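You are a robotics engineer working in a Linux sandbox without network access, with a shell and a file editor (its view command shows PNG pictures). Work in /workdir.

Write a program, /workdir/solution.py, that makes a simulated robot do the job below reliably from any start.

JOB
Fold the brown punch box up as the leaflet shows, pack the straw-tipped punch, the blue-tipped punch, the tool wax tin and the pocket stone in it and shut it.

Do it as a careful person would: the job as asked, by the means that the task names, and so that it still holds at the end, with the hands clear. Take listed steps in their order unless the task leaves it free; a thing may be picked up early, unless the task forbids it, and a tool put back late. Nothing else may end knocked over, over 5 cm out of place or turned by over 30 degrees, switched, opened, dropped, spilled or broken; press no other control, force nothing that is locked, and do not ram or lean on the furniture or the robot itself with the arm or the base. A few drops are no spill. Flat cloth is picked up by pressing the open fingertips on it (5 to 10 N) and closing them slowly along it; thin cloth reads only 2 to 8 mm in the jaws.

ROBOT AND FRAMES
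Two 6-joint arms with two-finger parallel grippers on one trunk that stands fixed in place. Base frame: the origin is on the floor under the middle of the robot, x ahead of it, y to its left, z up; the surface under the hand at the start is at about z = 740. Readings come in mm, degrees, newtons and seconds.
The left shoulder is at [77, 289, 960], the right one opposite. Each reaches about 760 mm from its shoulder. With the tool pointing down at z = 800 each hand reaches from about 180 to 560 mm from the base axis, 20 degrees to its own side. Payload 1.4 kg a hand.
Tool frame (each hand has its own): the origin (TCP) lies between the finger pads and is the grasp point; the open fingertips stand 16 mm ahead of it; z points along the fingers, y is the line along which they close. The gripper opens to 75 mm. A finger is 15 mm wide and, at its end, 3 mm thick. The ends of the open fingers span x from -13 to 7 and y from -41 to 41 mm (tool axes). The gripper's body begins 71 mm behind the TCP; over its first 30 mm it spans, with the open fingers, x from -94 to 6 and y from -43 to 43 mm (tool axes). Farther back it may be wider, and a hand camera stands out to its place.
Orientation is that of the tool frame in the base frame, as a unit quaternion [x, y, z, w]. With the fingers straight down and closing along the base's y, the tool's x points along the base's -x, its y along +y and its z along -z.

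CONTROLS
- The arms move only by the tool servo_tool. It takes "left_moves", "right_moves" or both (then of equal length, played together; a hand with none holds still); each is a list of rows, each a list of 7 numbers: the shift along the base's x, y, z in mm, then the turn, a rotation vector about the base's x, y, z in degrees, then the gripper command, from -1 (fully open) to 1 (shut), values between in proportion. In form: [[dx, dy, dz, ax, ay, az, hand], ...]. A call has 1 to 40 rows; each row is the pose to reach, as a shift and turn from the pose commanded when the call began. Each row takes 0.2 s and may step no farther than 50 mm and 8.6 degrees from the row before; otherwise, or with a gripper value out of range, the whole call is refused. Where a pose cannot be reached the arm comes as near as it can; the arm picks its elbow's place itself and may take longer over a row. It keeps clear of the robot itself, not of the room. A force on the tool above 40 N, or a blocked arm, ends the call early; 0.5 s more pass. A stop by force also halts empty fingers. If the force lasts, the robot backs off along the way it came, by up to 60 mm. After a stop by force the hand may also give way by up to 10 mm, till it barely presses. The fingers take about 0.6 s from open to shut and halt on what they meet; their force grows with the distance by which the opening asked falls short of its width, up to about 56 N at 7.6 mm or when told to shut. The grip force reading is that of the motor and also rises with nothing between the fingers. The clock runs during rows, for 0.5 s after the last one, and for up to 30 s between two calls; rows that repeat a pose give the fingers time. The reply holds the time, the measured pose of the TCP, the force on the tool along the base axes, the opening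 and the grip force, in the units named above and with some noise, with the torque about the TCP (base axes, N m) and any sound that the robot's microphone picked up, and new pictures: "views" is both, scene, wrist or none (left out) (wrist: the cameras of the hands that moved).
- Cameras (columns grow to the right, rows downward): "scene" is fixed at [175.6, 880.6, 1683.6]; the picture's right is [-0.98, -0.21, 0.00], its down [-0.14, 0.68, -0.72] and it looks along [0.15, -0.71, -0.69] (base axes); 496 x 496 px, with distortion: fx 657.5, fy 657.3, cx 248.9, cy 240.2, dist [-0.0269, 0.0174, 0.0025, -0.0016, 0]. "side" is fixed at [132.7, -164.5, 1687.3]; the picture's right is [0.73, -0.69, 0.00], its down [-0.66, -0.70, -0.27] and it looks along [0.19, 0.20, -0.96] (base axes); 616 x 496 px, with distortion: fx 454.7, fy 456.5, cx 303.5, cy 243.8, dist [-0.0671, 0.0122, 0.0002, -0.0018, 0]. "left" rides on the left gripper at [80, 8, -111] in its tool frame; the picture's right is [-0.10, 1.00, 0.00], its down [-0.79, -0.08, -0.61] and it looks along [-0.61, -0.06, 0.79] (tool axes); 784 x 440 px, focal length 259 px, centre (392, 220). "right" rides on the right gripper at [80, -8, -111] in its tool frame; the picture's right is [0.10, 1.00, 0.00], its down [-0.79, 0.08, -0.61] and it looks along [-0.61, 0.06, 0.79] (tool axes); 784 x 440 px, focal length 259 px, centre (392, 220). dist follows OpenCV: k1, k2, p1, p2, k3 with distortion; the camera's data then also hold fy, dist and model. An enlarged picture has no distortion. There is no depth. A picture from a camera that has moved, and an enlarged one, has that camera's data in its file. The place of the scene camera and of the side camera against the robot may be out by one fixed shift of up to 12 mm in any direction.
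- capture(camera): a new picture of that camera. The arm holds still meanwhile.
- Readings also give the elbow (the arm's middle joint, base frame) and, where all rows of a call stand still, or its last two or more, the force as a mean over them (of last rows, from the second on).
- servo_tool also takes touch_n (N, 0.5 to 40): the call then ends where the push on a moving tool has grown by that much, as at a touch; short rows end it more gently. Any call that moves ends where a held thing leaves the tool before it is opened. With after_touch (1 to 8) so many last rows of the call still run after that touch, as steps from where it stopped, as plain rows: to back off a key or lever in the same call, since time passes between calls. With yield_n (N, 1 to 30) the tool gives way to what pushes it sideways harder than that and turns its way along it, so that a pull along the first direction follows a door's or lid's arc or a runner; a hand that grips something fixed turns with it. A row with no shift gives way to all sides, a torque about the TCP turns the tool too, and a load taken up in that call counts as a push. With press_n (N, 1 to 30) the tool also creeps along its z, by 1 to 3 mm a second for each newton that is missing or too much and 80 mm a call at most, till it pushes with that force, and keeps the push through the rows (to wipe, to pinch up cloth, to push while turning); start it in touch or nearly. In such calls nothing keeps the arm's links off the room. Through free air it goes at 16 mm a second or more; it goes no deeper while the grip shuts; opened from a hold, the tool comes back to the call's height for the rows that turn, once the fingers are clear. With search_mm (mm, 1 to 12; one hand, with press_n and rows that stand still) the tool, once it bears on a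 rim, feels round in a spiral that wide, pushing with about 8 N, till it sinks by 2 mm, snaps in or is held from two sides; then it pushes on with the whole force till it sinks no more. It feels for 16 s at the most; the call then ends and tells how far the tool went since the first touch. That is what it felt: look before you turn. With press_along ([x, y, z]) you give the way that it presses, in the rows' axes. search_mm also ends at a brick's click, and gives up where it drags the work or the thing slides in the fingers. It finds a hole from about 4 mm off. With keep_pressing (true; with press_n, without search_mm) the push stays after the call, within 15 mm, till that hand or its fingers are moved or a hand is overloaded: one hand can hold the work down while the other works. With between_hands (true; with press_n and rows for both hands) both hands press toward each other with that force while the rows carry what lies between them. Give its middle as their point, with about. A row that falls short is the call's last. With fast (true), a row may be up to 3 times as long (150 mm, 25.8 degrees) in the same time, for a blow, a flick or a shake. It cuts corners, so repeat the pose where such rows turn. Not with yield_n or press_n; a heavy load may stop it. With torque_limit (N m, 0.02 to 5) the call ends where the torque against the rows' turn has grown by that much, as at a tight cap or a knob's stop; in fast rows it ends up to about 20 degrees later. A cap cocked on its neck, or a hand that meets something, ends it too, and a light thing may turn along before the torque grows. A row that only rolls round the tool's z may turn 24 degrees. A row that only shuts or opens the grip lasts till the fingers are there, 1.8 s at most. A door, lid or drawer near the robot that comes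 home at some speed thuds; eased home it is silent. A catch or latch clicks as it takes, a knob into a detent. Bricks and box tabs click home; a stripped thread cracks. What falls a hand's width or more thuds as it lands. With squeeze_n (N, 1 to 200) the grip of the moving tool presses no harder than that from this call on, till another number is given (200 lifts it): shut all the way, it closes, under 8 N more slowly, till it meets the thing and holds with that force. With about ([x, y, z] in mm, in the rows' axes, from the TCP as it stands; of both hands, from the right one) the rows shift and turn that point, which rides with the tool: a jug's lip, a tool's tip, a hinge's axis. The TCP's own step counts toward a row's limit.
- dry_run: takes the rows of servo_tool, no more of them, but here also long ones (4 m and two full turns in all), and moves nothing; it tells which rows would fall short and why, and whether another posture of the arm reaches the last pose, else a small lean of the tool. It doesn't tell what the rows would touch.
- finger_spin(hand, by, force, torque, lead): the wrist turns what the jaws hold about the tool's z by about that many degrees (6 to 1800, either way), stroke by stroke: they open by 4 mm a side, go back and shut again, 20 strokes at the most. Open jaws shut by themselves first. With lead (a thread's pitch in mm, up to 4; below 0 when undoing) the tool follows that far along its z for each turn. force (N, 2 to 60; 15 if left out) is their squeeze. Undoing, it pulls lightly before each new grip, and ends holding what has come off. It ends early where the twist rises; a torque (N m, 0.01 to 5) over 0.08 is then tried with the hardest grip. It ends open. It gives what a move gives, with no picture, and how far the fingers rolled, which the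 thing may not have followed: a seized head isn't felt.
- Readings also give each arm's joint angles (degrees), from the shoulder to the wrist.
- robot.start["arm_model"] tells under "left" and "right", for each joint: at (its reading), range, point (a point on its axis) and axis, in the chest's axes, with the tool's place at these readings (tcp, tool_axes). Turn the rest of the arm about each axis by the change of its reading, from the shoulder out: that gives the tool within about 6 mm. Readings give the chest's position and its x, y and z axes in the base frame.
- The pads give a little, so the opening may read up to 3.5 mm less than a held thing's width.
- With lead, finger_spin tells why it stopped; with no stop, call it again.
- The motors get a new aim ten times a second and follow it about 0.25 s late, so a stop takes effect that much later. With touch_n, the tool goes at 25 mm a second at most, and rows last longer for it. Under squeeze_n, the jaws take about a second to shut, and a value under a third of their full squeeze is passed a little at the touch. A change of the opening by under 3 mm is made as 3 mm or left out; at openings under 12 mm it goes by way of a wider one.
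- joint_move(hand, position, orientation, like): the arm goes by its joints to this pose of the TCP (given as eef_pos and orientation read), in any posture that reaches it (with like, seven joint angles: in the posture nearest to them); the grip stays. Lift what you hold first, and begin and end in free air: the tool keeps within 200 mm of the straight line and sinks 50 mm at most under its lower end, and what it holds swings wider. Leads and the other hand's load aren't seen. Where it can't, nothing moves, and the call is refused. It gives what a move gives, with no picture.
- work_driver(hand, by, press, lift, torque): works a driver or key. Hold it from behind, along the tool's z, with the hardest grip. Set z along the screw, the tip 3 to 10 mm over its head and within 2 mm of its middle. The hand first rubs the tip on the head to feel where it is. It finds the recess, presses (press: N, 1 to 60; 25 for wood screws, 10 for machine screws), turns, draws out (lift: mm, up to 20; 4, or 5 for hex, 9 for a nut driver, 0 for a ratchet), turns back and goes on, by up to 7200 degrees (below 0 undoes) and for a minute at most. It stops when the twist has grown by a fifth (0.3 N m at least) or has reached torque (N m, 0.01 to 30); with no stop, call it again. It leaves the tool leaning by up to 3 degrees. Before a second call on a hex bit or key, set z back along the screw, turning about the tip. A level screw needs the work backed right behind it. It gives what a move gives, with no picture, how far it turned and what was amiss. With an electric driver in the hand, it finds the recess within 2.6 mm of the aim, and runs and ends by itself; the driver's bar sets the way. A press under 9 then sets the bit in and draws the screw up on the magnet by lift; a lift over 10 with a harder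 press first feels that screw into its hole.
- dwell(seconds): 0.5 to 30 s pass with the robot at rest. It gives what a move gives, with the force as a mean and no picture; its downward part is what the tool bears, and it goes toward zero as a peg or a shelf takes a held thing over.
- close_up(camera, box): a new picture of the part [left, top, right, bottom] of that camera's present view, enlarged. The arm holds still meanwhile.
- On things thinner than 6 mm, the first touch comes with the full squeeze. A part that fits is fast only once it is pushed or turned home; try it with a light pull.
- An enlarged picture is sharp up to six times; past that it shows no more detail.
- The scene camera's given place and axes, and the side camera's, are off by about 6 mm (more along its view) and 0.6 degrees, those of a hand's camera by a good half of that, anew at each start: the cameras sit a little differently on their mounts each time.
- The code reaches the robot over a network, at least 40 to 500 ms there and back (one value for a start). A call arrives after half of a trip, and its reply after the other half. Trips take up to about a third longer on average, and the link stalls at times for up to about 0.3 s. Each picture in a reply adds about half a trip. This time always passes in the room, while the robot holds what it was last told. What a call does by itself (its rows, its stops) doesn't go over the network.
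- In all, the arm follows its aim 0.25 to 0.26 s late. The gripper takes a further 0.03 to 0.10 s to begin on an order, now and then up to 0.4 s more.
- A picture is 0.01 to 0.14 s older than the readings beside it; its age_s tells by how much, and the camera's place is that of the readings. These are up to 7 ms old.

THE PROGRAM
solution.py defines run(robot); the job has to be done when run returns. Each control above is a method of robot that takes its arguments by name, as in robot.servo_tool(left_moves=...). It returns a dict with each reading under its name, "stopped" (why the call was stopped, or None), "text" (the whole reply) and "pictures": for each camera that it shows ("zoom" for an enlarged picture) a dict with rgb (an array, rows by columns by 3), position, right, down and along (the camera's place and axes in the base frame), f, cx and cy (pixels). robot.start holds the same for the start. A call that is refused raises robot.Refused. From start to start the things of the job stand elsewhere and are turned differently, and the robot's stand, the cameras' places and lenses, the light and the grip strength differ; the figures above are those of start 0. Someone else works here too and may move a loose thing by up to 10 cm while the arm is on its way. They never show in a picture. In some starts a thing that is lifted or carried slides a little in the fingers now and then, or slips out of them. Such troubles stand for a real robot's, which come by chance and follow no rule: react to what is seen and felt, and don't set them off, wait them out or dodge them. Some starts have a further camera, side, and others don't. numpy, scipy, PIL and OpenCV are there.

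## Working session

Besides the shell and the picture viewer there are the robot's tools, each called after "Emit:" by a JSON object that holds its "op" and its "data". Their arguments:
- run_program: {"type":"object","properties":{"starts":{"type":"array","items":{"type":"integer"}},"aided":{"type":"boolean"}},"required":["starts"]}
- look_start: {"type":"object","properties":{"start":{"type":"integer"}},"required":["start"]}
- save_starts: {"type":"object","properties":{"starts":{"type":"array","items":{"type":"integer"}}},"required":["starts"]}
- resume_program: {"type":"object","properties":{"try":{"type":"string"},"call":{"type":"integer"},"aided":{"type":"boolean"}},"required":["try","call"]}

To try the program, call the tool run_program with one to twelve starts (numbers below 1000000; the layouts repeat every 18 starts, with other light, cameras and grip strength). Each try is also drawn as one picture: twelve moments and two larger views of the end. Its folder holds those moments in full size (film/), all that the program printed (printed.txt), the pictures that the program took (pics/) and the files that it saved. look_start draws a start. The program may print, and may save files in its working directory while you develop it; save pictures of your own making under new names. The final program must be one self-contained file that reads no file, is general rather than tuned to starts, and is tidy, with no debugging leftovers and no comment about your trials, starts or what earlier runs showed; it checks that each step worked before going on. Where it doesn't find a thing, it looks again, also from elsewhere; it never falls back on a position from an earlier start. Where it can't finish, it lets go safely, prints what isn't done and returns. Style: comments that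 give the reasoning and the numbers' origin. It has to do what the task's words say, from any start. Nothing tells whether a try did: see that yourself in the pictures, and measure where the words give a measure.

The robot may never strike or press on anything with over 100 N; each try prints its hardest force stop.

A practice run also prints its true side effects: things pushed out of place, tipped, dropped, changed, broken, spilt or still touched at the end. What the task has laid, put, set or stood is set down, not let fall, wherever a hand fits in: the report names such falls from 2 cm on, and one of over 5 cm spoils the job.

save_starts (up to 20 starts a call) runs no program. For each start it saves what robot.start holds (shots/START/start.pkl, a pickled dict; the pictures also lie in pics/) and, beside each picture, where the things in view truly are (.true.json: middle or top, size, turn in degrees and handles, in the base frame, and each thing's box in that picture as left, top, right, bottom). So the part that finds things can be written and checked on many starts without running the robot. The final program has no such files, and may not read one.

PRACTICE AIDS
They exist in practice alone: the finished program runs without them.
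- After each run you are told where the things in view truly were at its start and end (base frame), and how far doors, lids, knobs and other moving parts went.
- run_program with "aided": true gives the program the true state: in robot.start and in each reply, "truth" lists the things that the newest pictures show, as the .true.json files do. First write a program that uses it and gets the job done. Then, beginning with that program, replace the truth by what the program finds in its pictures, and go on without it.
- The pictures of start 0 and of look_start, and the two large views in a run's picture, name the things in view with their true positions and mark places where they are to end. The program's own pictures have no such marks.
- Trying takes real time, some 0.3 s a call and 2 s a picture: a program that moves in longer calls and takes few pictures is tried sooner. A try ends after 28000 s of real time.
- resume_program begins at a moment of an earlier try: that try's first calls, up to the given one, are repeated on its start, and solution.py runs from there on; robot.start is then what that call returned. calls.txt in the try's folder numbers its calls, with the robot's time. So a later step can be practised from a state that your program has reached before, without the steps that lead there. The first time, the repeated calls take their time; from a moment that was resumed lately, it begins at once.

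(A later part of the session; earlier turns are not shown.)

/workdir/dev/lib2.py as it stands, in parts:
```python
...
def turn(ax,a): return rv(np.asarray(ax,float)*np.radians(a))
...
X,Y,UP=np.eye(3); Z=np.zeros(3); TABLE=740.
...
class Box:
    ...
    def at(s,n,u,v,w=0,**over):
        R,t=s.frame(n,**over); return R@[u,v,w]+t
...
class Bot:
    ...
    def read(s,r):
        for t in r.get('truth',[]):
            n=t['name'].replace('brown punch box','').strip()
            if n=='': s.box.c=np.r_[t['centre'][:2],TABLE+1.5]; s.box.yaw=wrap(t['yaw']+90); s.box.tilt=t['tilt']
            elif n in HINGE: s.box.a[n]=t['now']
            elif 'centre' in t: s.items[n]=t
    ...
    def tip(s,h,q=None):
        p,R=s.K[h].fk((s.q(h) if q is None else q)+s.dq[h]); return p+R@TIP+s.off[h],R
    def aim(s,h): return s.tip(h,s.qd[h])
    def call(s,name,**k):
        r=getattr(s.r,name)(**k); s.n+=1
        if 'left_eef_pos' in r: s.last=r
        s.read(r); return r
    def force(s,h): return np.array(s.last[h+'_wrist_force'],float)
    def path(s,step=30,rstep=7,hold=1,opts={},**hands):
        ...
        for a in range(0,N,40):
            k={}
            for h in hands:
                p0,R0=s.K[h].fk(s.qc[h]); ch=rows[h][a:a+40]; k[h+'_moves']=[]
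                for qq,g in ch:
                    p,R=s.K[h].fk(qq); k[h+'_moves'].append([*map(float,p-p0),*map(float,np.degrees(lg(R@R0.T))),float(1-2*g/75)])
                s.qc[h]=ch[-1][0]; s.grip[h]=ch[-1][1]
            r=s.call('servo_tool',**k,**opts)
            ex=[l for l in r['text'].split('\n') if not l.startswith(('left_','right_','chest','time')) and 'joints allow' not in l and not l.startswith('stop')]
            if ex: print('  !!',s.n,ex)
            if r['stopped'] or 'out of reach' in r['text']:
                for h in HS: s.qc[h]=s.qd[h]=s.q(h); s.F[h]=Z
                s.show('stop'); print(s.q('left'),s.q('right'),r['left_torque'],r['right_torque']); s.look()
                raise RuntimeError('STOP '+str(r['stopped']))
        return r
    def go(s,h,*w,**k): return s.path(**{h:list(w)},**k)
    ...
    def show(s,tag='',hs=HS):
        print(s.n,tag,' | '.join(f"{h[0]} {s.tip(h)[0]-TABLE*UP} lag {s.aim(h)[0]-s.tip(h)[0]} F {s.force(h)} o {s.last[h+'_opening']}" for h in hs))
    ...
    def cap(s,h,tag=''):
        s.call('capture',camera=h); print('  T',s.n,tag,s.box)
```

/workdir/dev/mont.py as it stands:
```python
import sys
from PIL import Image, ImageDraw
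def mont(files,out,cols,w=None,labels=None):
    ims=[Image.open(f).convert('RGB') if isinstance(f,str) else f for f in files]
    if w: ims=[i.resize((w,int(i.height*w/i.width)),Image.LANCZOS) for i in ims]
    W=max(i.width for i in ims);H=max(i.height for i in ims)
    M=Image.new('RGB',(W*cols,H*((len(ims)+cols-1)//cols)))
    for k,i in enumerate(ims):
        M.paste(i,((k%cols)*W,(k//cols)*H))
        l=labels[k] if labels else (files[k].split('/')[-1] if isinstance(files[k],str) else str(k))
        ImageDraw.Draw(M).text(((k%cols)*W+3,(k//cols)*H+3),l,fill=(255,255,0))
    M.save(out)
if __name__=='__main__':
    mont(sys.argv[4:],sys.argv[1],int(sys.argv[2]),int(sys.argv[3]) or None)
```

Emit:
{"op": "resume_program", "data": {"try": "036_start13", "call": 213, "aided": true}}

```text
start 13: the program crashed; ended at 420 s after 13 calls; force stops 0; side effects: punch box is still touched; punch box front is still touched; punch box inner is still touched; picture: runs/039_start13/film.png
truly, at the start (base frame, mm): brown punch box middle [360.0, -50.0, 741.0], turned -93.0 degrees; straw-tipped punch middle [471.0, 128.0, 749.0], turned -31.0 degrees; brown punch box inside top [361.0, -50.0, 743.0], turned -93.0 degrees; blue-tipped punch middle [395.0, 243.0, 748.0], turned -146.0 degrees; tool wax tin middle [406.0, -231.0, 749.0], turned -53.0 degrees; pocket stone middle [499.0, -212.0, 748.0], turned -100.0 degrees; brown punch box right side middle [354.0, -149.0, 741.0], turned to -0.0 degrees (shut 90.0, open 0.0); brown punch box left front ear middle [276.0, 54.0, 741.0], turned to -0.0 degrees (shut 90.0, open 0.0); brown punch box left side middle [365.0, 49.0, 741.0], turned to -0.0 degrees (shut 90.0, open 0.0); brown punch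 box right back ear middle [440.0, -154.0, 741.0], turned to 0.0 degrees (shut 90.0, open 0.0); brown punch box right front ear middle [265.0, -144.0, 741.0], turned to -0.0 degrees (shut 90.0, open 0.0); brown punch box left back ear middle [451.0, 44.0, 741.0], turned to 0.0 degrees (shut 90.0, open 0.0); brown punch box front wall middle [273.0, -45.0, 741.0], turned to -0.0 degrees (shut 90.0, open 0.0); brown punch box back wall middle [446.0, -55.0, 741.0], turned to -0.0 degrees (shut 90.0, open 0.0); brown punch box wall top middle [247.0, -44.0, 741.0], turned to -0.0 degrees (shut 90.0, open 0.0); brown punch box inner wall middle [222.0, -42.0, 741.0], turned to -0.0 degrees (shut 90.0, open 0.0)
truly, at the end (base frame, mm): brown punch box middle [386.0, -50.0, 741.0], turned 0.0 degrees; straw-tipped punch middle [528.0, 226.0, 749.0], turned -1.0 degrees; brown punch box inside top [386.0, -48.0, 743.0], turned 0.0 degrees; blue-tipped punch middle [537.0, 281.0, 748.0], turned -180.0 degrees; tool wax tin middle [505.0, -331.0, 749.0], turned -53.0 degrees; pocket stone middle [521.0, -241.0, 748.0], turned -179.0 degrees; brown punch box inner wall middle [386.0, -91.0, 769.0], turned to 38.4 degrees (shut 90.0, open 0.0); brown punch box wall top middle [386.0, -110.0, 786.0], turned to 98.1 degrees (shut 90.0, open 0.0); brown punch box front wall middle [386.0, -113.0, 764.0], turned to 90.5 degrees (shut 90.0, open 0.0); brown punch box left front ear middle [338.0, -111.0, 764.0], turned to 90.0 degrees (shut 90.0, open 0.0); brown punch box right front ear middle [434.0, -110.0, 764.0], turned to 90.0 degrees (shut 90.0, open 0.0); brown punch box right back ear middle [436.0, 15.0, 764.0], turned to 81.1 degrees (shut 90.0, open 0.0); brown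 punch box right side middle [462.0, -49.0, 764.0], turned to 90.4 degrees (shut 90.0, open 0.0); brown punch box left back ear middle [334.0, 16.0, 764.0], turned to 78.5 degrees (shut 90.0, open 0.0); brown punch box back wall middle [385.0, 37.0, 742.0], turned to 0.1 degrees (shut 90.0, open 0.0); brown punch box left side middle [309.0, -50.0, 764.0], turned to 90.0 degrees (shut 90.0, open 0.0)
truly, parts that move: brown punch box right side turns from 90 (shut) to 0 (open) degrees: -0 at the start, -0 to 90.4 on the way, 90.4 at the end; brown punch box left front ear turns from 90 (shut) to 0 (open) degrees: -0 at the start, -0 to 91 on the way, 90 at the end; brown punch box left side turns from 90 (shut) to 0 (open) degrees: -0 at the start, -0 to 90 on the way, 90 at the end; brown punch box right back ear turns from 90 (shut) to 0 (open) degrees: 0 at the start, 0 to 81.1 on the way, 81.1 at the end; brown punch box right front ear turns from 90 (shut) to 0 (open) degrees: -0 at the start, -0 to 95.1 on the way, 90 at the end; brown punch box left back ear turns from 90 (shut) to 0 (open) degrees: 0 at the start, 0 to 78.6 on the way, 78.5 at the end; brown punch box front wall turns from 90 (shut) to 0 (open) degrees: -0 at the start, -0 to 90.6 on the way, 90.5 at the end; brown punch box back wall turns from 90 (shut) to 0 (open) degrees: -0 at the start, -0 to 0.1 on the way, 0.1 at the end
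 90 tilt 0 ls=89 rs=84 lfe=90 rfe=90 lbe=79 rbe=81 fw=91 wt=6 iw=5
  T 217 level box [386. -50.] yaw 90 tilt 0 ls=89 rs=87 lfe=91 rfe=95 lbe=79 rbe=81 fw=91 wt=71 iw=12
217  r [384.8 -97.1  43.8] lag [ 1.2 -2.2 -2.2] F [-1.6 -1.5  3.4] o 42.6
  T 218  box [386. -50.] yaw 90 tilt 0 ls=89 rs=87 lfe=91 rfe=95 lbe=79 rbe=81 fw=91 wt=71 iw=12
  T 220 down (32, 12, 39, 7) box [386. -50.] yaw 90 tilt 0 ls=90 rs=90 lfe=90 rfe=93 lbe=79 rbe=81 fw=90 wt=95 iw=11
220  r [385.6 -94.5  33. ] lag [ 0.4 -1.9  3. ] F [-1.6 -2.6  4.3] o 39.4
  T 222 down (28, 4, 36, 9) box [386. -50.] yaw 90 tilt 0 ls=90 rs=90 lfe=90 rfe=91 lbe=79 rbe=81 fw=91 wt=98 iw=23
222  r [386.4 -95.1  27. ] lag [-0.4 -2.4  2.2] F [-0.9 -2.4  7.3] o 36.8
  T 224 down (24, 0, 36, 9) box [386. -50.] yaw 90 tilt 0 ls=90 rs=90 lfe=90 rfe=90 lbe=79 rbe=81 fw=90 wt=98 iw=38
224  r [387.1 -95.6  18. ] lag [-1.1 -1.9  6. ] F [-0.2 -2.8  4.6] o 35.5
  !! 225 ['left hand out of reach, approached as far as the arm can: row 7 (row 7: the arm would meet the other arm; short by 7.0 mm and 1.0 degrees)']
225 stop l [386.8 -47.1   1.9] lag [0. 0. 0.] F [-5.2  4.2  5.3] o 0.0 | r [387.1 -95.5  17.9] lag [0. 0. 0.] F [-0.9 -3.4  5.5] o 35.5
[35.6 50.4 91.4 16.7 65.4 37.1] [28.  46.7 87.5 48.1 88.8 30. ] [0.01, -0.1, 0.03] [-0.04, -0.02, 0.02]
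  T 226  box [386. -50.] yaw 90 tilt 0 ls=90 rs=90 lfe=90 rfe=90 lbe=78 rbe=81 fw=90 wt=98 iw=38
Traceback (most recent call last):
  File "solution.py", line 5, in run
    front2(b); b.mark('front')
    ~~~~~~^^^
  File "/workdir/dev/st3.py", line 176, in front2
    unpin(b,'left'); b.cap(h,'unpinned'); b.call('servo_tool',right_moves=[[0,0,0,0,0,0,1]]*4,squeeze_n=45); b.grip[h]=0; print(b.last['text']); b.cap(h,'shut'); b.show('',[h]); b.look()
    ~~~~~^^^^^^^^^^
  File "/workdir/dev/st3.py", line 179, in unpin
    p,R=b.tip(h); b.go(h,(p,None,None,-6*UP),(None,None,None,Z),(p-R[:,2]*85,),step=15)
                  ~~~~^^^^^^^^^^^^^^^^^^^^^^^^^^^^^^^^^^^^^^^^^^^^^^^^^^^^^^^^^^^^^^^^^
  File "/workdir/dev/lib2.py", line 111, in go
    def go(s,h,*w,**k): return s.path(**{h:list(w)},**k)
                               ~~~~~~^^^^^^^^^^^^^^^^^^^
  File "/workdir/dev/lib2.py", line 109, in path
    raise RuntimeError('STOP '+str(r['stopped']))
RuntimeError: STOP None
```

```bash
cd /workdir; cat >> dev/st3.py <<'E'
def unpin(b,h):
    p,R=b.tip(h); R2=turn(np.cross(UP,-R[:,2]*[1,1,0])/np.hypot(*R[:2,2]),7)@R
    b.go(h,(p,R2,None,-6*UP),(p+3*UP,None,None,Z),(p-R[:,2]*85,),step=15)
E
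```

```text
(no output)
```

Emit:
{"op": "resume_program", "data": {"try": "036_start13", "call": 213, "aided": true}}

```text
start 13: the program ran to its end; ended at 428 s after 22 calls; force stops 0; side effects: none; picture: runs/040_start13/film.png
truly, at the start (base frame, mm): brown punch box middle [360.0, -50.0, 741.0], turned -93.0 degrees; straw-tipped punch middle [471.0, 128.0, 749.0], turned -31.0 degrees; brown punch box inside top [361.0, -50.0, 743.0], turned -93.0 degrees; blue-tipped punch middle [395.0, 243.0, 748.0], turned -146.0 degrees; tool wax tin middle [406.0, -231.0, 749.0], turned -53.0 degrees; pocket stone middle [499.0, -212.0, 748.0], turned -100.0 degrees; brown punch box right side middle [354.0, -149.0, 741.0], turned to -0.0 degrees (shut 90.0, open 0.0); brown punch box left front ear middle [276.0, 54.0, 741.0], turned to -0.0 degrees (shut 90.0, open 0.0); brown punch box left side middle [365.0, 49.0, 741.0], turned to -0.0 degrees (shut 90.0, open 0.0); brown punch box right back ear middle [440.0, -154.0, 741.0], turned to 0.0 degrees (shut 90.0, open 0.0); brown punch box right front ear middle [265.0, -144.0, 741.0], turned to -0.0 degrees (shut 90.0, open 0.0); brown punch box left back ear middle [451.0, 44.0, 741.0], turned to 0.0 degrees (shut 90.0, open 0.0); brown punch box front wall middle [273.0, -45.0, 741.0], turned to -0.0 degrees (shut 90.0, open 0.0); brown punch box back wall middle [446.0, -55.0, 741.0], turned to -0.0 degrees (shut 90.0, open 0.0); brown punch box wall top middle [247.0, -44.0, 741.0], turned to -0.0 degrees (shut 90.0, open 0.0); brown punch box inner wall middle [222.0, -42.0, 741.0], turned to -0.0 degrees (shut 90.0, open 0.0)
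truly, at the end (base frame, mm): brown punch box middle [389.0, -29.0, 742.0], turned 0.0 degrees; straw-tipped punch middle [528.0, 226.0, 749.0], turned -1.0 degrees; brown punch box inside top [389.0, -28.0, 743.0], turned 0.0 degrees; blue-tipped punch middle [537.0, 281.0, 748.0], turned -180.0 degrees; tool wax tin middle [505.0, -331.0, 749.0], turned -53.0 degrees; pocket stone middle [521.0, -241.0, 748.0], turned -179.0 degrees; brown punch box wall top middle [390.0, -91.0, 788.0], turned to 70.4 degrees (shut 90.0, open 0.0); brown punch box inner wall middle [390.0, -86.0, 767.0], turned to 107.0 degrees (shut 90.0, open 0.0); brown punch box left back ear middle [337.0, 36.0, 764.0], turned to 78.3 degrees (shut 90.0, open 0.0); brown punch box front wall middle [390.0, -94.0, 764.0], turned to 89.6 degrees (shut 90.0, open 0.0); brown punch box right back ear middle [440.0, 35.0, 764.0], turned to 80.8 degrees (shut 90.0, open 0.0); brown punch box left front ear middle [342.0, -91.0, 764.0], turned to 89.6 degrees (shut 90.0, open 0.0); brown punch box left side middle [313.0, -30.0, 764.0], turned to 90.0 degrees (shut 90.0, open 0.0); brown punch box back wall middle [389.0, 57.0, 742.0], turned to -0.0 degrees (shut 90.0, open 0.0); brown punch box right front ear middle [437.0, -90.0, 764.0], turned to 89.6 degrees (shut 90.0, open 0.0); brown punch box right side middle [466.0, -29.0, 764.0], turned to 90.1 degrees (shut 90.0, open 0.0)
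truly, parts that move: brown punch box right side turns from 90 (shut) to 0 (open) degrees: -0 at the start, -0 to 90.3 on the way, 90.1 at the end; brown punch box left front ear turns from 90 (shut) to 0 (open) degrees: -0 at the start, -0 to 91.1 on the way, 89.6 at the end; brown punch box left side turns from 90 (shut) to 0 (open) degrees: -0 at the start, -0 to 90 on the way, 90 at the end; brown punch box right back ear turns from 90 (shut) to 0 (open) degrees: 0 at the start, 0 to 81.1 on the way, 80.8 at the end; brown punch box right front ear turns from 90 (shut) to 0 (open) degrees: -0 at the start, -0 to 95.2 on the way, 89.6 at the end; brown punch box left back ear turns from 90 (shut) to 0 (open) degrees: 0 at the start, 0 to 78.6 on the way, 78.3 at the end; brown punch box front wall turns from 90 (shut) to 0 (open) degrees: -0 at the start, -0 to 90.7 on the way, 89.6 at the end; brown punch box back wall turns from 90 (shut) to 0 (open) degrees: -0 at the start, -0 to 0.1 on the way, -0 at the end
 215 up box [386. -50.] yaw 90 tilt 0 ls=89 rs=84 lfe=90 rfe=90 lbe=79 rbe=81 fw=90 wt=6 iw=5
  T 217 level box [386. -50.] yaw 90 tilt 0 ls=89 rs=87 lfe=91 rfe=95 lbe=79 rbe=81 fw=91 wt=72 iw=12
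217  r [383.2 -98.   43.3] lag [ 2.8 -1.3 -1.8] F [-1.9 -2.   3.5] o 42.6
  T 218  box [386. -50.] yaw 90 tilt 0 ls=89 rs=87 lfe=91 rfe=95 lbe=79 rbe=81 fw=91 wt=72 iw=12
  T 220 down (32, 12, 39, 7) box [386. -50.] yaw 90 tilt 0 ls=90 rs=90 lfe=90 rfe=93 lbe=79 rbe=81 fw=90 wt=95 iw=11
220  r [384.9 -94.6  33.3] lag [ 1.1 -1.8  2.8] F [-1.7 -2.8  4.5] o 39.4
  T 222 down (28, 4, 36, 9) box [386. -50.] yaw 90 tilt 0 ls=90 rs=90 lfe=90 rfe=90 lbe=79 rbe=81 fw=90 wt=98 iw=28
222  r [385.4 -96.4  26.2] lag [ 0.6 -1.1  3. ] F [-0.5 -2.3  7.7] o 33.6
  T 224 down (24, 0, 36, 9) box [386. -50.] yaw 90 tilt 0 ls=90 rs=90 lfe=90 rfe=90 lbe=79 rbe=81 fw=90 wt=98 iw=37
224  r [386.4 -96.   19.7] lag [-0.4 -1.5  4.3] F [-0.3 -2.9  5.2] o 34.6
  T 226 unpinned box [386. -49.] yaw 90 tilt 0 ls=90 rs=90 lfe=90 rfe=90 lbe=78 rbe=81 fw=90 wt=98 iw=38
time_s: 422.6
left_eef_pos: [382.3, -4.4, 825.9]
left_orientation: [0.028, 0.947, -0.319, 0.018]
left_wrist_force: [0.5, -1.2, -0.9]
left_mean force: [0.96, -0.77, -0.45]
left_torque: [0.02, -0.03, 0.02]
left_opening: 0.0
left_gripper_force: 39.2
left_joint angles: [29.5, 37.5, 0.0, 99.9, 21.3, 58.8, 32.1]
left_elbow: [216.9, 211.0, 1169.0]
right_eef_pos: [388.4, -87.9, 776.1]
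right_orientation: [0.018, 1.0, 0.021, -0.014]
right_wrist_force: [1.5, -2.5, 5.0]
right_mean force: [0.34, -1.77, 4.49]
right_torque: [0.35, 0.06, -0.02]
right_opening: 17.6
right_gripper_force: 39.1
right_joint angles: [28.3, 46.4, 0.0, 87.8, 46.1, 87.0, 30.4]
right_elbow: [245.9, -199.9, 1141.9]
right joints allow a turn about the tool's z of: [80.0, -40.0]
chest position: [0.1, -0.0, 959.8]
chest axes: [[1.0, 0.0, 0.0001], [0.0, 1.0, 0.0001], [-0.0001, -0.0001, 1.0]]
  T 228 shut box [389. -29.] yaw 91 tilt 0 ls=90 rs=90 lfe=90 rfe=90 lbe=78 rbe=81 fw=89 wt=89 iw=73
228  r [390.2 -84.9  18.7] lag [ -4.2 -12.6   5.3] F [ 1.5 -2.5  5. ] o 17.6
  T 229  box [389. -29.] yaw 91 tilt 0 ls=90 rs=90 lfe=90 rfe=90 lbe=78 rbe=81 fw=89 wt=89 iw=73
  T 231 released box [389. -29.] yaw 90 tilt 0 ls=90 rs=90 lfe=90 rfe=90 lbe=78 rbe=81 fw=90 wt=70 iw=107
  T 233 free box [389. -29.] yaw 90 tilt 0 ls=90 rs=90 lfe=90 rfe=90 lbe=78 rbe=81 fw=90 wt=70 iw=107
  T 234  box [389. -29.] yaw 90 tilt 0 ls=90 rs=90 lfe=90 rfe=90 lbe=78 rbe=81 fw=90 wt=70 iw=107
MARK front call 235
```

```bash
cd /workdir; ls runs/040_start13/pics | grep png | tr '\n' ' '; python3 dev/mont.py dev/m1.png 2 750 $(ls runs/040_start13/pics/*.png | tail -5 | grep -v xx| sed -n '1p;2p;4p;5p')
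```

```text
263_right.png 265_right.png 266_zoom.png 268_right.png 270_right.png 272_right.png 274_right.png 276_right.png 277_zoom.png 279_right.png 282_right.png 283_zoom.png 
```

View /workdir/dev/m1.png

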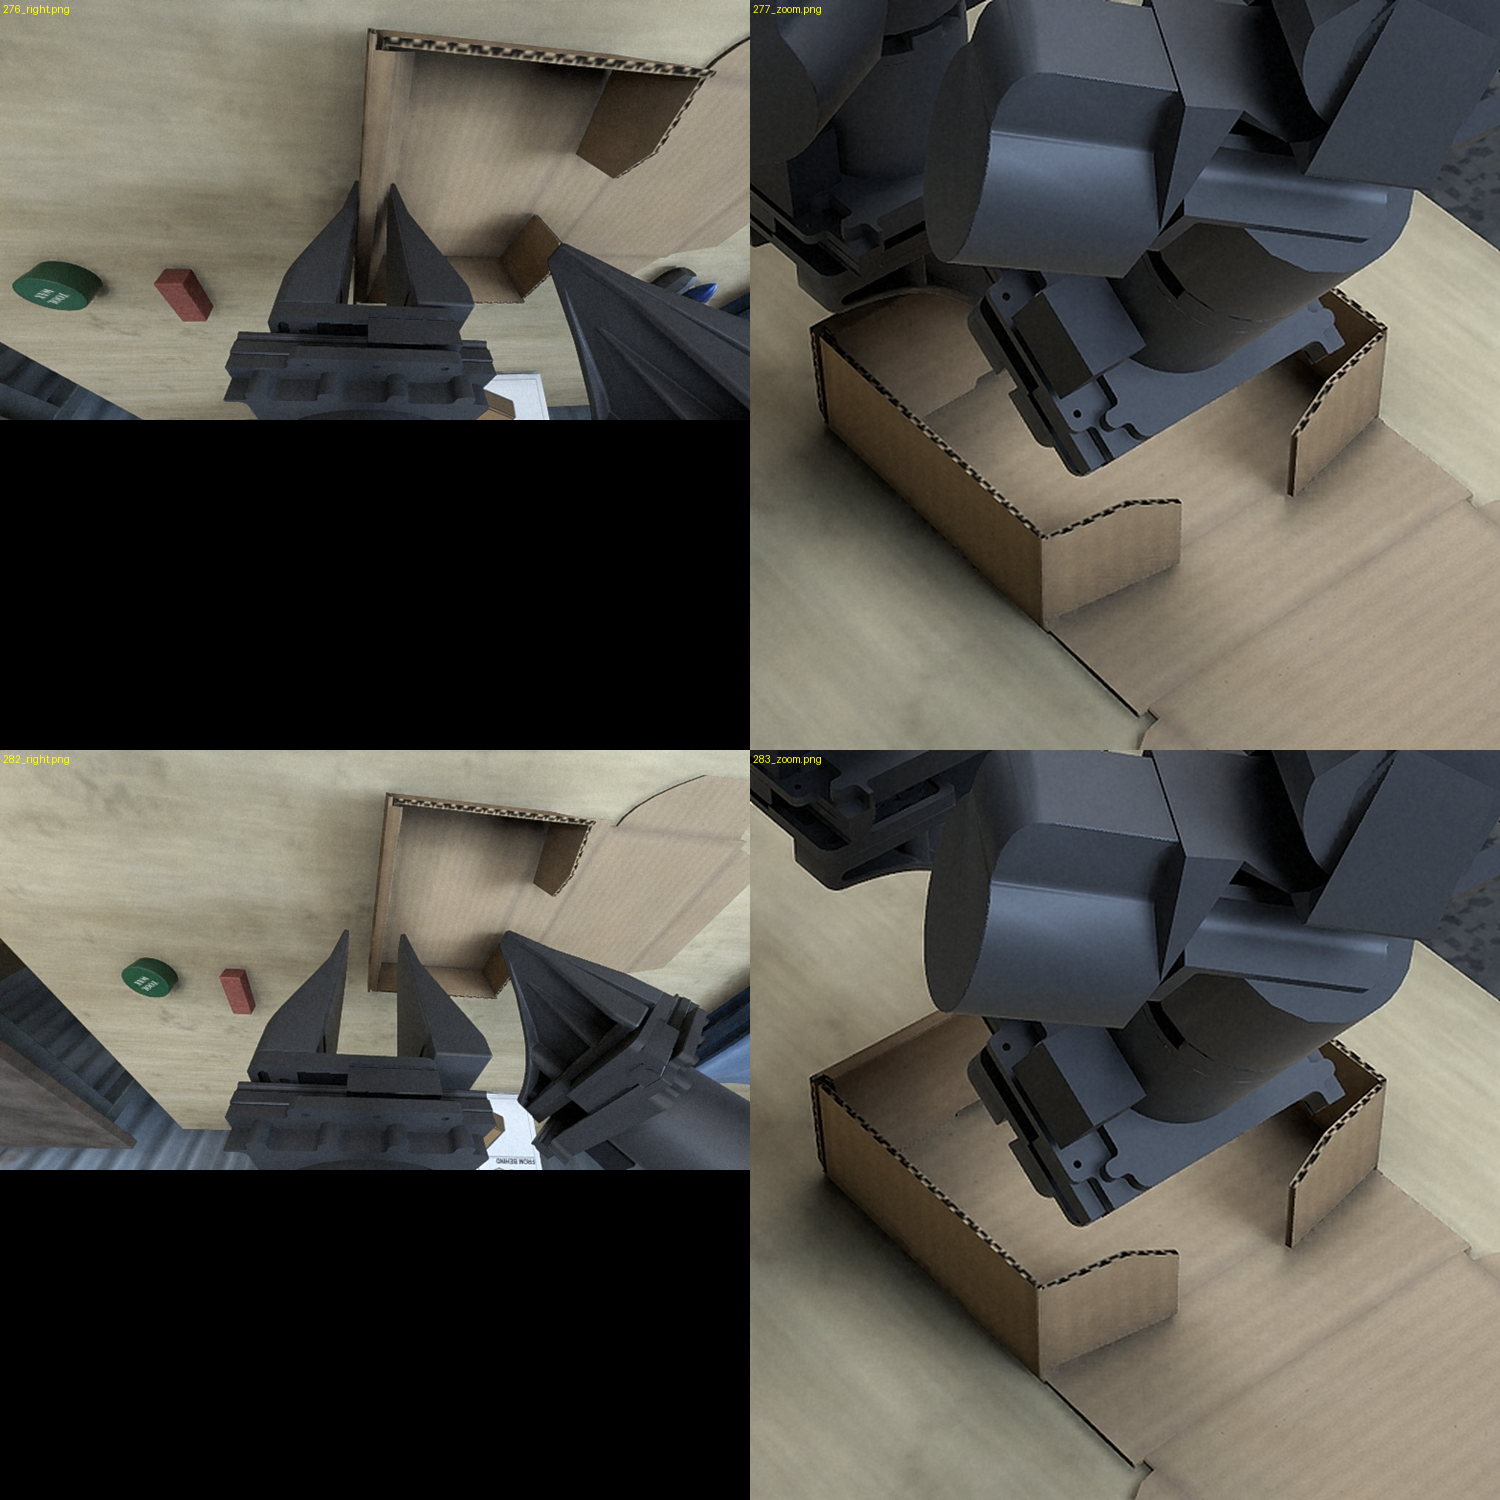

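```bash
cd /workdir; python3 - <<'E'
s=open('dev/lib2.py').read()
s=s.replace("        s.read(r); return r\n","""        ex=[l for l in r['text'].split('\\n') if l and not l.startswith(('left_','right_','chest','time','stop')) and 'joints allow' not in l and 'picture' not in l and '.png' not in l]
        if ex: print('  !!',s.n,name,ex)
        s.read(r); return r
""")
s=s.replace("            if ex: print('  !!',s.n,ex)\n","")
open('dev/lib2.py','w').write(s)
s=open('dev/st3.py').read()
i=s.index("    unpin(b,'left'); b.cap(h,'unpinned')"); j=s.index("def unpin(b,h):",i)
s=s[:i]+"""    unpin(b,'left'); b.go(h,(b.tip(h)[0],None,None,-1*UP)); b.cap(h,'unpinned')
    b.call('servo_tool',right_moves=[[0,0,0,0,0,0,1]]*6,squeeze_n=200); b.grip[h]=0; b.cap(h,'shut'); b.show('',[h]); print(sorted(k for k in b.last if 'left' not in k and 'right' not in k))
    b.call('dwell',seconds=1); b.cap(h,'shut')
    b.go(h,(None,None,None,-12*UP),hold=4); b.cap(h,'pressed'); b.show('',[h]); b.go(h,(None,None,None,Z))
    b.go(h,(None,None,30,Z),hold=4); b.cap(h,'released'); b.go(h,(b.aim(h)[0]+50*UP,)); b.cap(h,'free')
    b.go(h,(B.at('',-59,0,60),None,0),(B.at('',-59,0,48),),(None,None,None,-8*UP),hold=3,step=8); b.cap(h,'top8'); b.go(h,(None,None,None,-18*UP),hold=3); b.cap(h,'top18'); b.show('',[h])
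    b.go(h,(None,None,None,Z),(B.at('',-59,0,100),)); b.cap(h,'free')
"""+s[j:]
open('dev/st3.py','w').write(s)
E
```

```text
(no output)
```

Emit:
{"op": "resume_program", "data": {"try": "036_start13", "call": 213, "aided": true}}

```text
start 13: the program ran to its end; ended at 444 s after 32 calls; force stops 0; side effects: none; picture: runs/041_start13/film.png
truly, at the start (base frame, mm): brown punch box middle [360.0, -50.0, 741.0], turned -93.0 degrees; straw-tipped punch middle [471.0, 128.0, 749.0], turned -31.0 degrees; brown punch box inside top [361.0, -50.0, 743.0], turned -93.0 degrees; blue-tipped punch middle [395.0, 243.0, 748.0], turned -146.0 degrees; tool wax tin middle [406.0, -231.0, 749.0], turned -53.0 degrees; pocket stone middle [499.0, -212.0, 748.0], turned -100.0 degrees; brown punch box right side middle [354.0, -149.0, 741.0], turned to -0.0 degrees (shut 90.0, open 0.0); brown punch box left front ear middle [276.0, 54.0, 741.0], turned to -0.0 degrees (shut 90.0, open 0.0); brown punch box left side middle [365.0, 49.0, 741.0], turned to -0.0 degrees (shut 90.0, open 0.0); brown punch box right back ear middle [440.0, -154.0, 741.0], turned to 0.0 degrees (shut 90.0, open 0.0); brown punch box right front ear middle [265.0, -144.0, 741.0], turned to -0.0 degrees (shut 90.0, open 0.0); brown punch box left back ear middle [451.0, 44.0, 741.0], turned to 0.0 degrees (shut 90.0, open 0.0); brown punch box front wall middle [273.0, -45.0, 741.0], turned to -0.0 degrees (shut 90.0, open 0.0); brown punch box back wall middle [446.0, -55.0, 741.0], turned to -0.0 degrees (shut 90.0, open 0.0); brown punch box wall top middle [247.0, -44.0, 741.0], turned to -0.0 degrees (shut 90.0, open 0.0); brown punch box inner wall middle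 [222.0, -42.0, 741.0], turned to -0.0 degrees (shut 90.0, open 0.0)
truly, at the end (base frame, mm): brown punch box middle [385.0, -28.0, 742.0], turned 0.0 degrees; straw-tipped punch middle [528.0, 226.0, 749.0], turned -1.0 degrees; brown punch box inside top [385.0, -26.0, 743.0], turned 0.0 degrees; blue-tipped punch middle [537.0, 281.0, 748.0], turned -180.0 degrees; tool wax tin middle [505.0, -331.0, 749.0], turned -53.0 degrees; pocket stone middle [521.0, -241.0, 748.0], turned -179.0 degrees; brown punch box inner wall middle [385.0, -96.0, 787.0], turned to 61.5 degrees (shut 90.0, open 0.0); brown punch box wall top middle [385.0, -119.0, 780.0], turned to 57.3 degrees (shut 90.0, open 0.0); brown punch box right back ear middle [436.0, 37.0, 764.0], turned to 80.5 degrees (shut 90.0, open 0.0); brown punch box left back ear middle [333.0, 38.0, 764.0], turned to 78.0 degrees (shut 90.0, open 0.0); brown punch box front wall middle [385.0, -106.0, 759.0], turned to 52.2 degrees (shut 90.0, open 0.0); brown punch box back wall middle [385.0, 59.0, 741.0], turned to -0.0 degrees (shut 90.0, open 0.0); brown punch box left front ear middle [337.0, -90.0, 764.0], turned to 87.6 degrees (shut 90.0, open 0.0); brown punch box right side middle [461.0, -28.0, 764.0], turned to 90.3 degrees (shut 90.0, open 0.0); brown punch box left side middle [309.0, -28.0, 764.0], turned to 90.3 degrees (shut 90.0, open 0.0); brown punch box right front ear middle [433.0, -90.0, 764.0], turned to 87.6 degrees (shut 90.0, open 0.0)
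truly, parts that move: brown punch box right side turns from 90 (shut) to 0 (open) degrees: -0 at the start, -0 to 90.4 on the way, 90.3 at the end; brown punch box left front ear turns from 90 (shut) to 0 (open) degrees: -0 at the start, -0 to 91 on the way, 87.6 at the end; brown punch box left side turns from 90 (shut) to 0 (open) degrees: -0 at the start, -0 to 90.3 on the way, 90.3 at the end; brown punch box right back ear turns from 90 (shut) to 0 (open) degrees: 0 at the start, 0 to 81.1 on the way, 80.5 at the end; brown punch box right front ear turns from 90 (shut) to 0 (open) degrees: -0 at the start, -0 to 95.1 on the way, 87.6 at the end; brown punch box left back ear turns from 90 (shut) to 0 (open) degrees: 0 at the start, 0 to 78.6 on the way, 78 at the end; brown punch box front wall turns from 90 (shut) to 0 (open) degrees: -0 at the start, -0 to 90.6 on the way, 52.2 at the end; brown punch box back wall turns from 90 (shut) to 0 (open) degrees: -0 at the start, -0.8 to 0.1 on the way, -0 at the end
'taken']
  T 217 level box [386. -50.] yaw 90 tilt 0 ls=89 rs=87 lfe=91 rfe=95 lbe=79 rbe=81 fw=91 wt=71 iw=12
217  r [384.8 -97.1  43.8] lag [ 1.2 -2.2 -2.2] F [-1.6 -1.5  3.4] o 42.6
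  !! 218 close_up ['4.54 times; it has an f, cx and cy of its own']
  T 218  box [386. -50.] yaw 90 tilt 0 ls=89 rs=87 lfe=91 rfe=95 lbe=79 rbe=81 fw=91 wt=71 iw=12
  !! 220 capture ['taken']
  T 220 down (32, 12, 39, 7) box [386. -50.] yaw 90 tilt 0 ls=90 rs=90 lfe=90 rfe=93 lbe=79 rbe=81 fw=90 wt=95 iw=11
220  r [385.6 -94.5  33. ] lag [ 0.4 -1.9  3. ] F [-1.6 -2.6  4.3] o 39.4
  !! 222 capture ['taken']
  T 222 down (28, 4, 36, 9) box [386. -50.] yaw 90 tilt 0 ls=90 rs=90 lfe=90 rfe=91 lbe=79 rbe=81 fw=91 wt=98 iw=23
222  r [386.4 -95.1  27. ] lag [-0.4 -2.4  2.2] F [-0.9 -2.4  7.3] o 36.8
  !! 224 capture ['taken']
  T 224 down (24, 0, 36, 9) box [386. -50.] yaw 90 tilt 0 ls=90 rs=90 lfe=90 rfe=90 lbe=79 rbe=81 fw=90 wt=98 iw=38
224  r [387.1 -95.6  18. ] lag [-1.1 -1.9  6. ] F [-0.2 -2.8  4.6] o 35.5
  !! 227 capture ['taken']
  T 227 unpinned box [386. -48.] yaw 90 tilt 0 ls=90 rs=90 lfe=90 rfe=90 lbe=78 rbe=81 fw=90 wt=98 iw=39
  !! 229 capture ['taken']
  T 229 shut box [386. -31.] yaw 90 tilt 1 ls=88 rs=88 lfe=90 rfe=90 lbe=78 rbe=81 fw=90 wt=73 iw=108 bw=-1
229  r [387.8 -92.6  19. ] lag [-0.6 -2.6 -1.1] F [1.  0.5 1.2] o 8.6
['chest axes', 'chest position', 'pictures', 'stopped', 'text', 'time_s', 'truth']
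  !! 231 capture ['taken']
  T 231 shut box [386. -31.] yaw 90 tilt 1 ls=88 rs=88 lfe=90 rfe=90 lbe=78 rbe=81 fw=90 wt=73 iw=108 bw=-1
  !! 233 capture ['taken']
  T 233 pressed box [386. -31.] yaw 90 tilt 1 ls=88 rs=88 lfe=90 rfe=90 lbe=78 rbe=81 fw=90 wt=73 iw=108
233  r [387.8 -93.   18.2] lag [-0.7 -2.3 -0.3] F [ 1.3  1.2 12. ] o 8.6
  !! 236 capture ['taken']
  T 236 released box [386. -40.] yaw 90 tilt 0 ls=88 rs=88 lfe=89 rfe=89 lbe=78 rbe=81 fw=87 wt=69 iw=79
  !! 238 capture ['taken']
  T 238 free box [385. -28.] yaw 90 tilt 0 ls=88 rs=88 lfe=86 rfe=86 lbe=78 rbe=80 fw=52 wt=57 iw=61
  !! 240 capture ['taken']
  T 240 top8 box [385. -28.] yaw 90 tilt 0 ls=90 rs=90 lfe=88 rfe=87 lbe=78 rbe=80 fw=53 wt=58 iw=64
  !! 242 capture ['taken']
  T 242 top18 box [385. -28.] yaw 90 tilt 0 ls=90 rs=90 lfe=88 rfe=88 lbe=78 rbe=80 fw=53 wt=58 iw=64
242  r [386.3 -87.3  46.4] lag [-1.4  0.2  3.1] F [-1.2  0.4 15.7] o 0.0
  !! 244 capture ['taken']
  T 244 free box [385. -28.] yaw 90 tilt 0 ls=90 rs=90 lfe=88 rfe=88 lbe=78 rbe=80 fw=52 wt=57 iw=62
MARK front call 245
```

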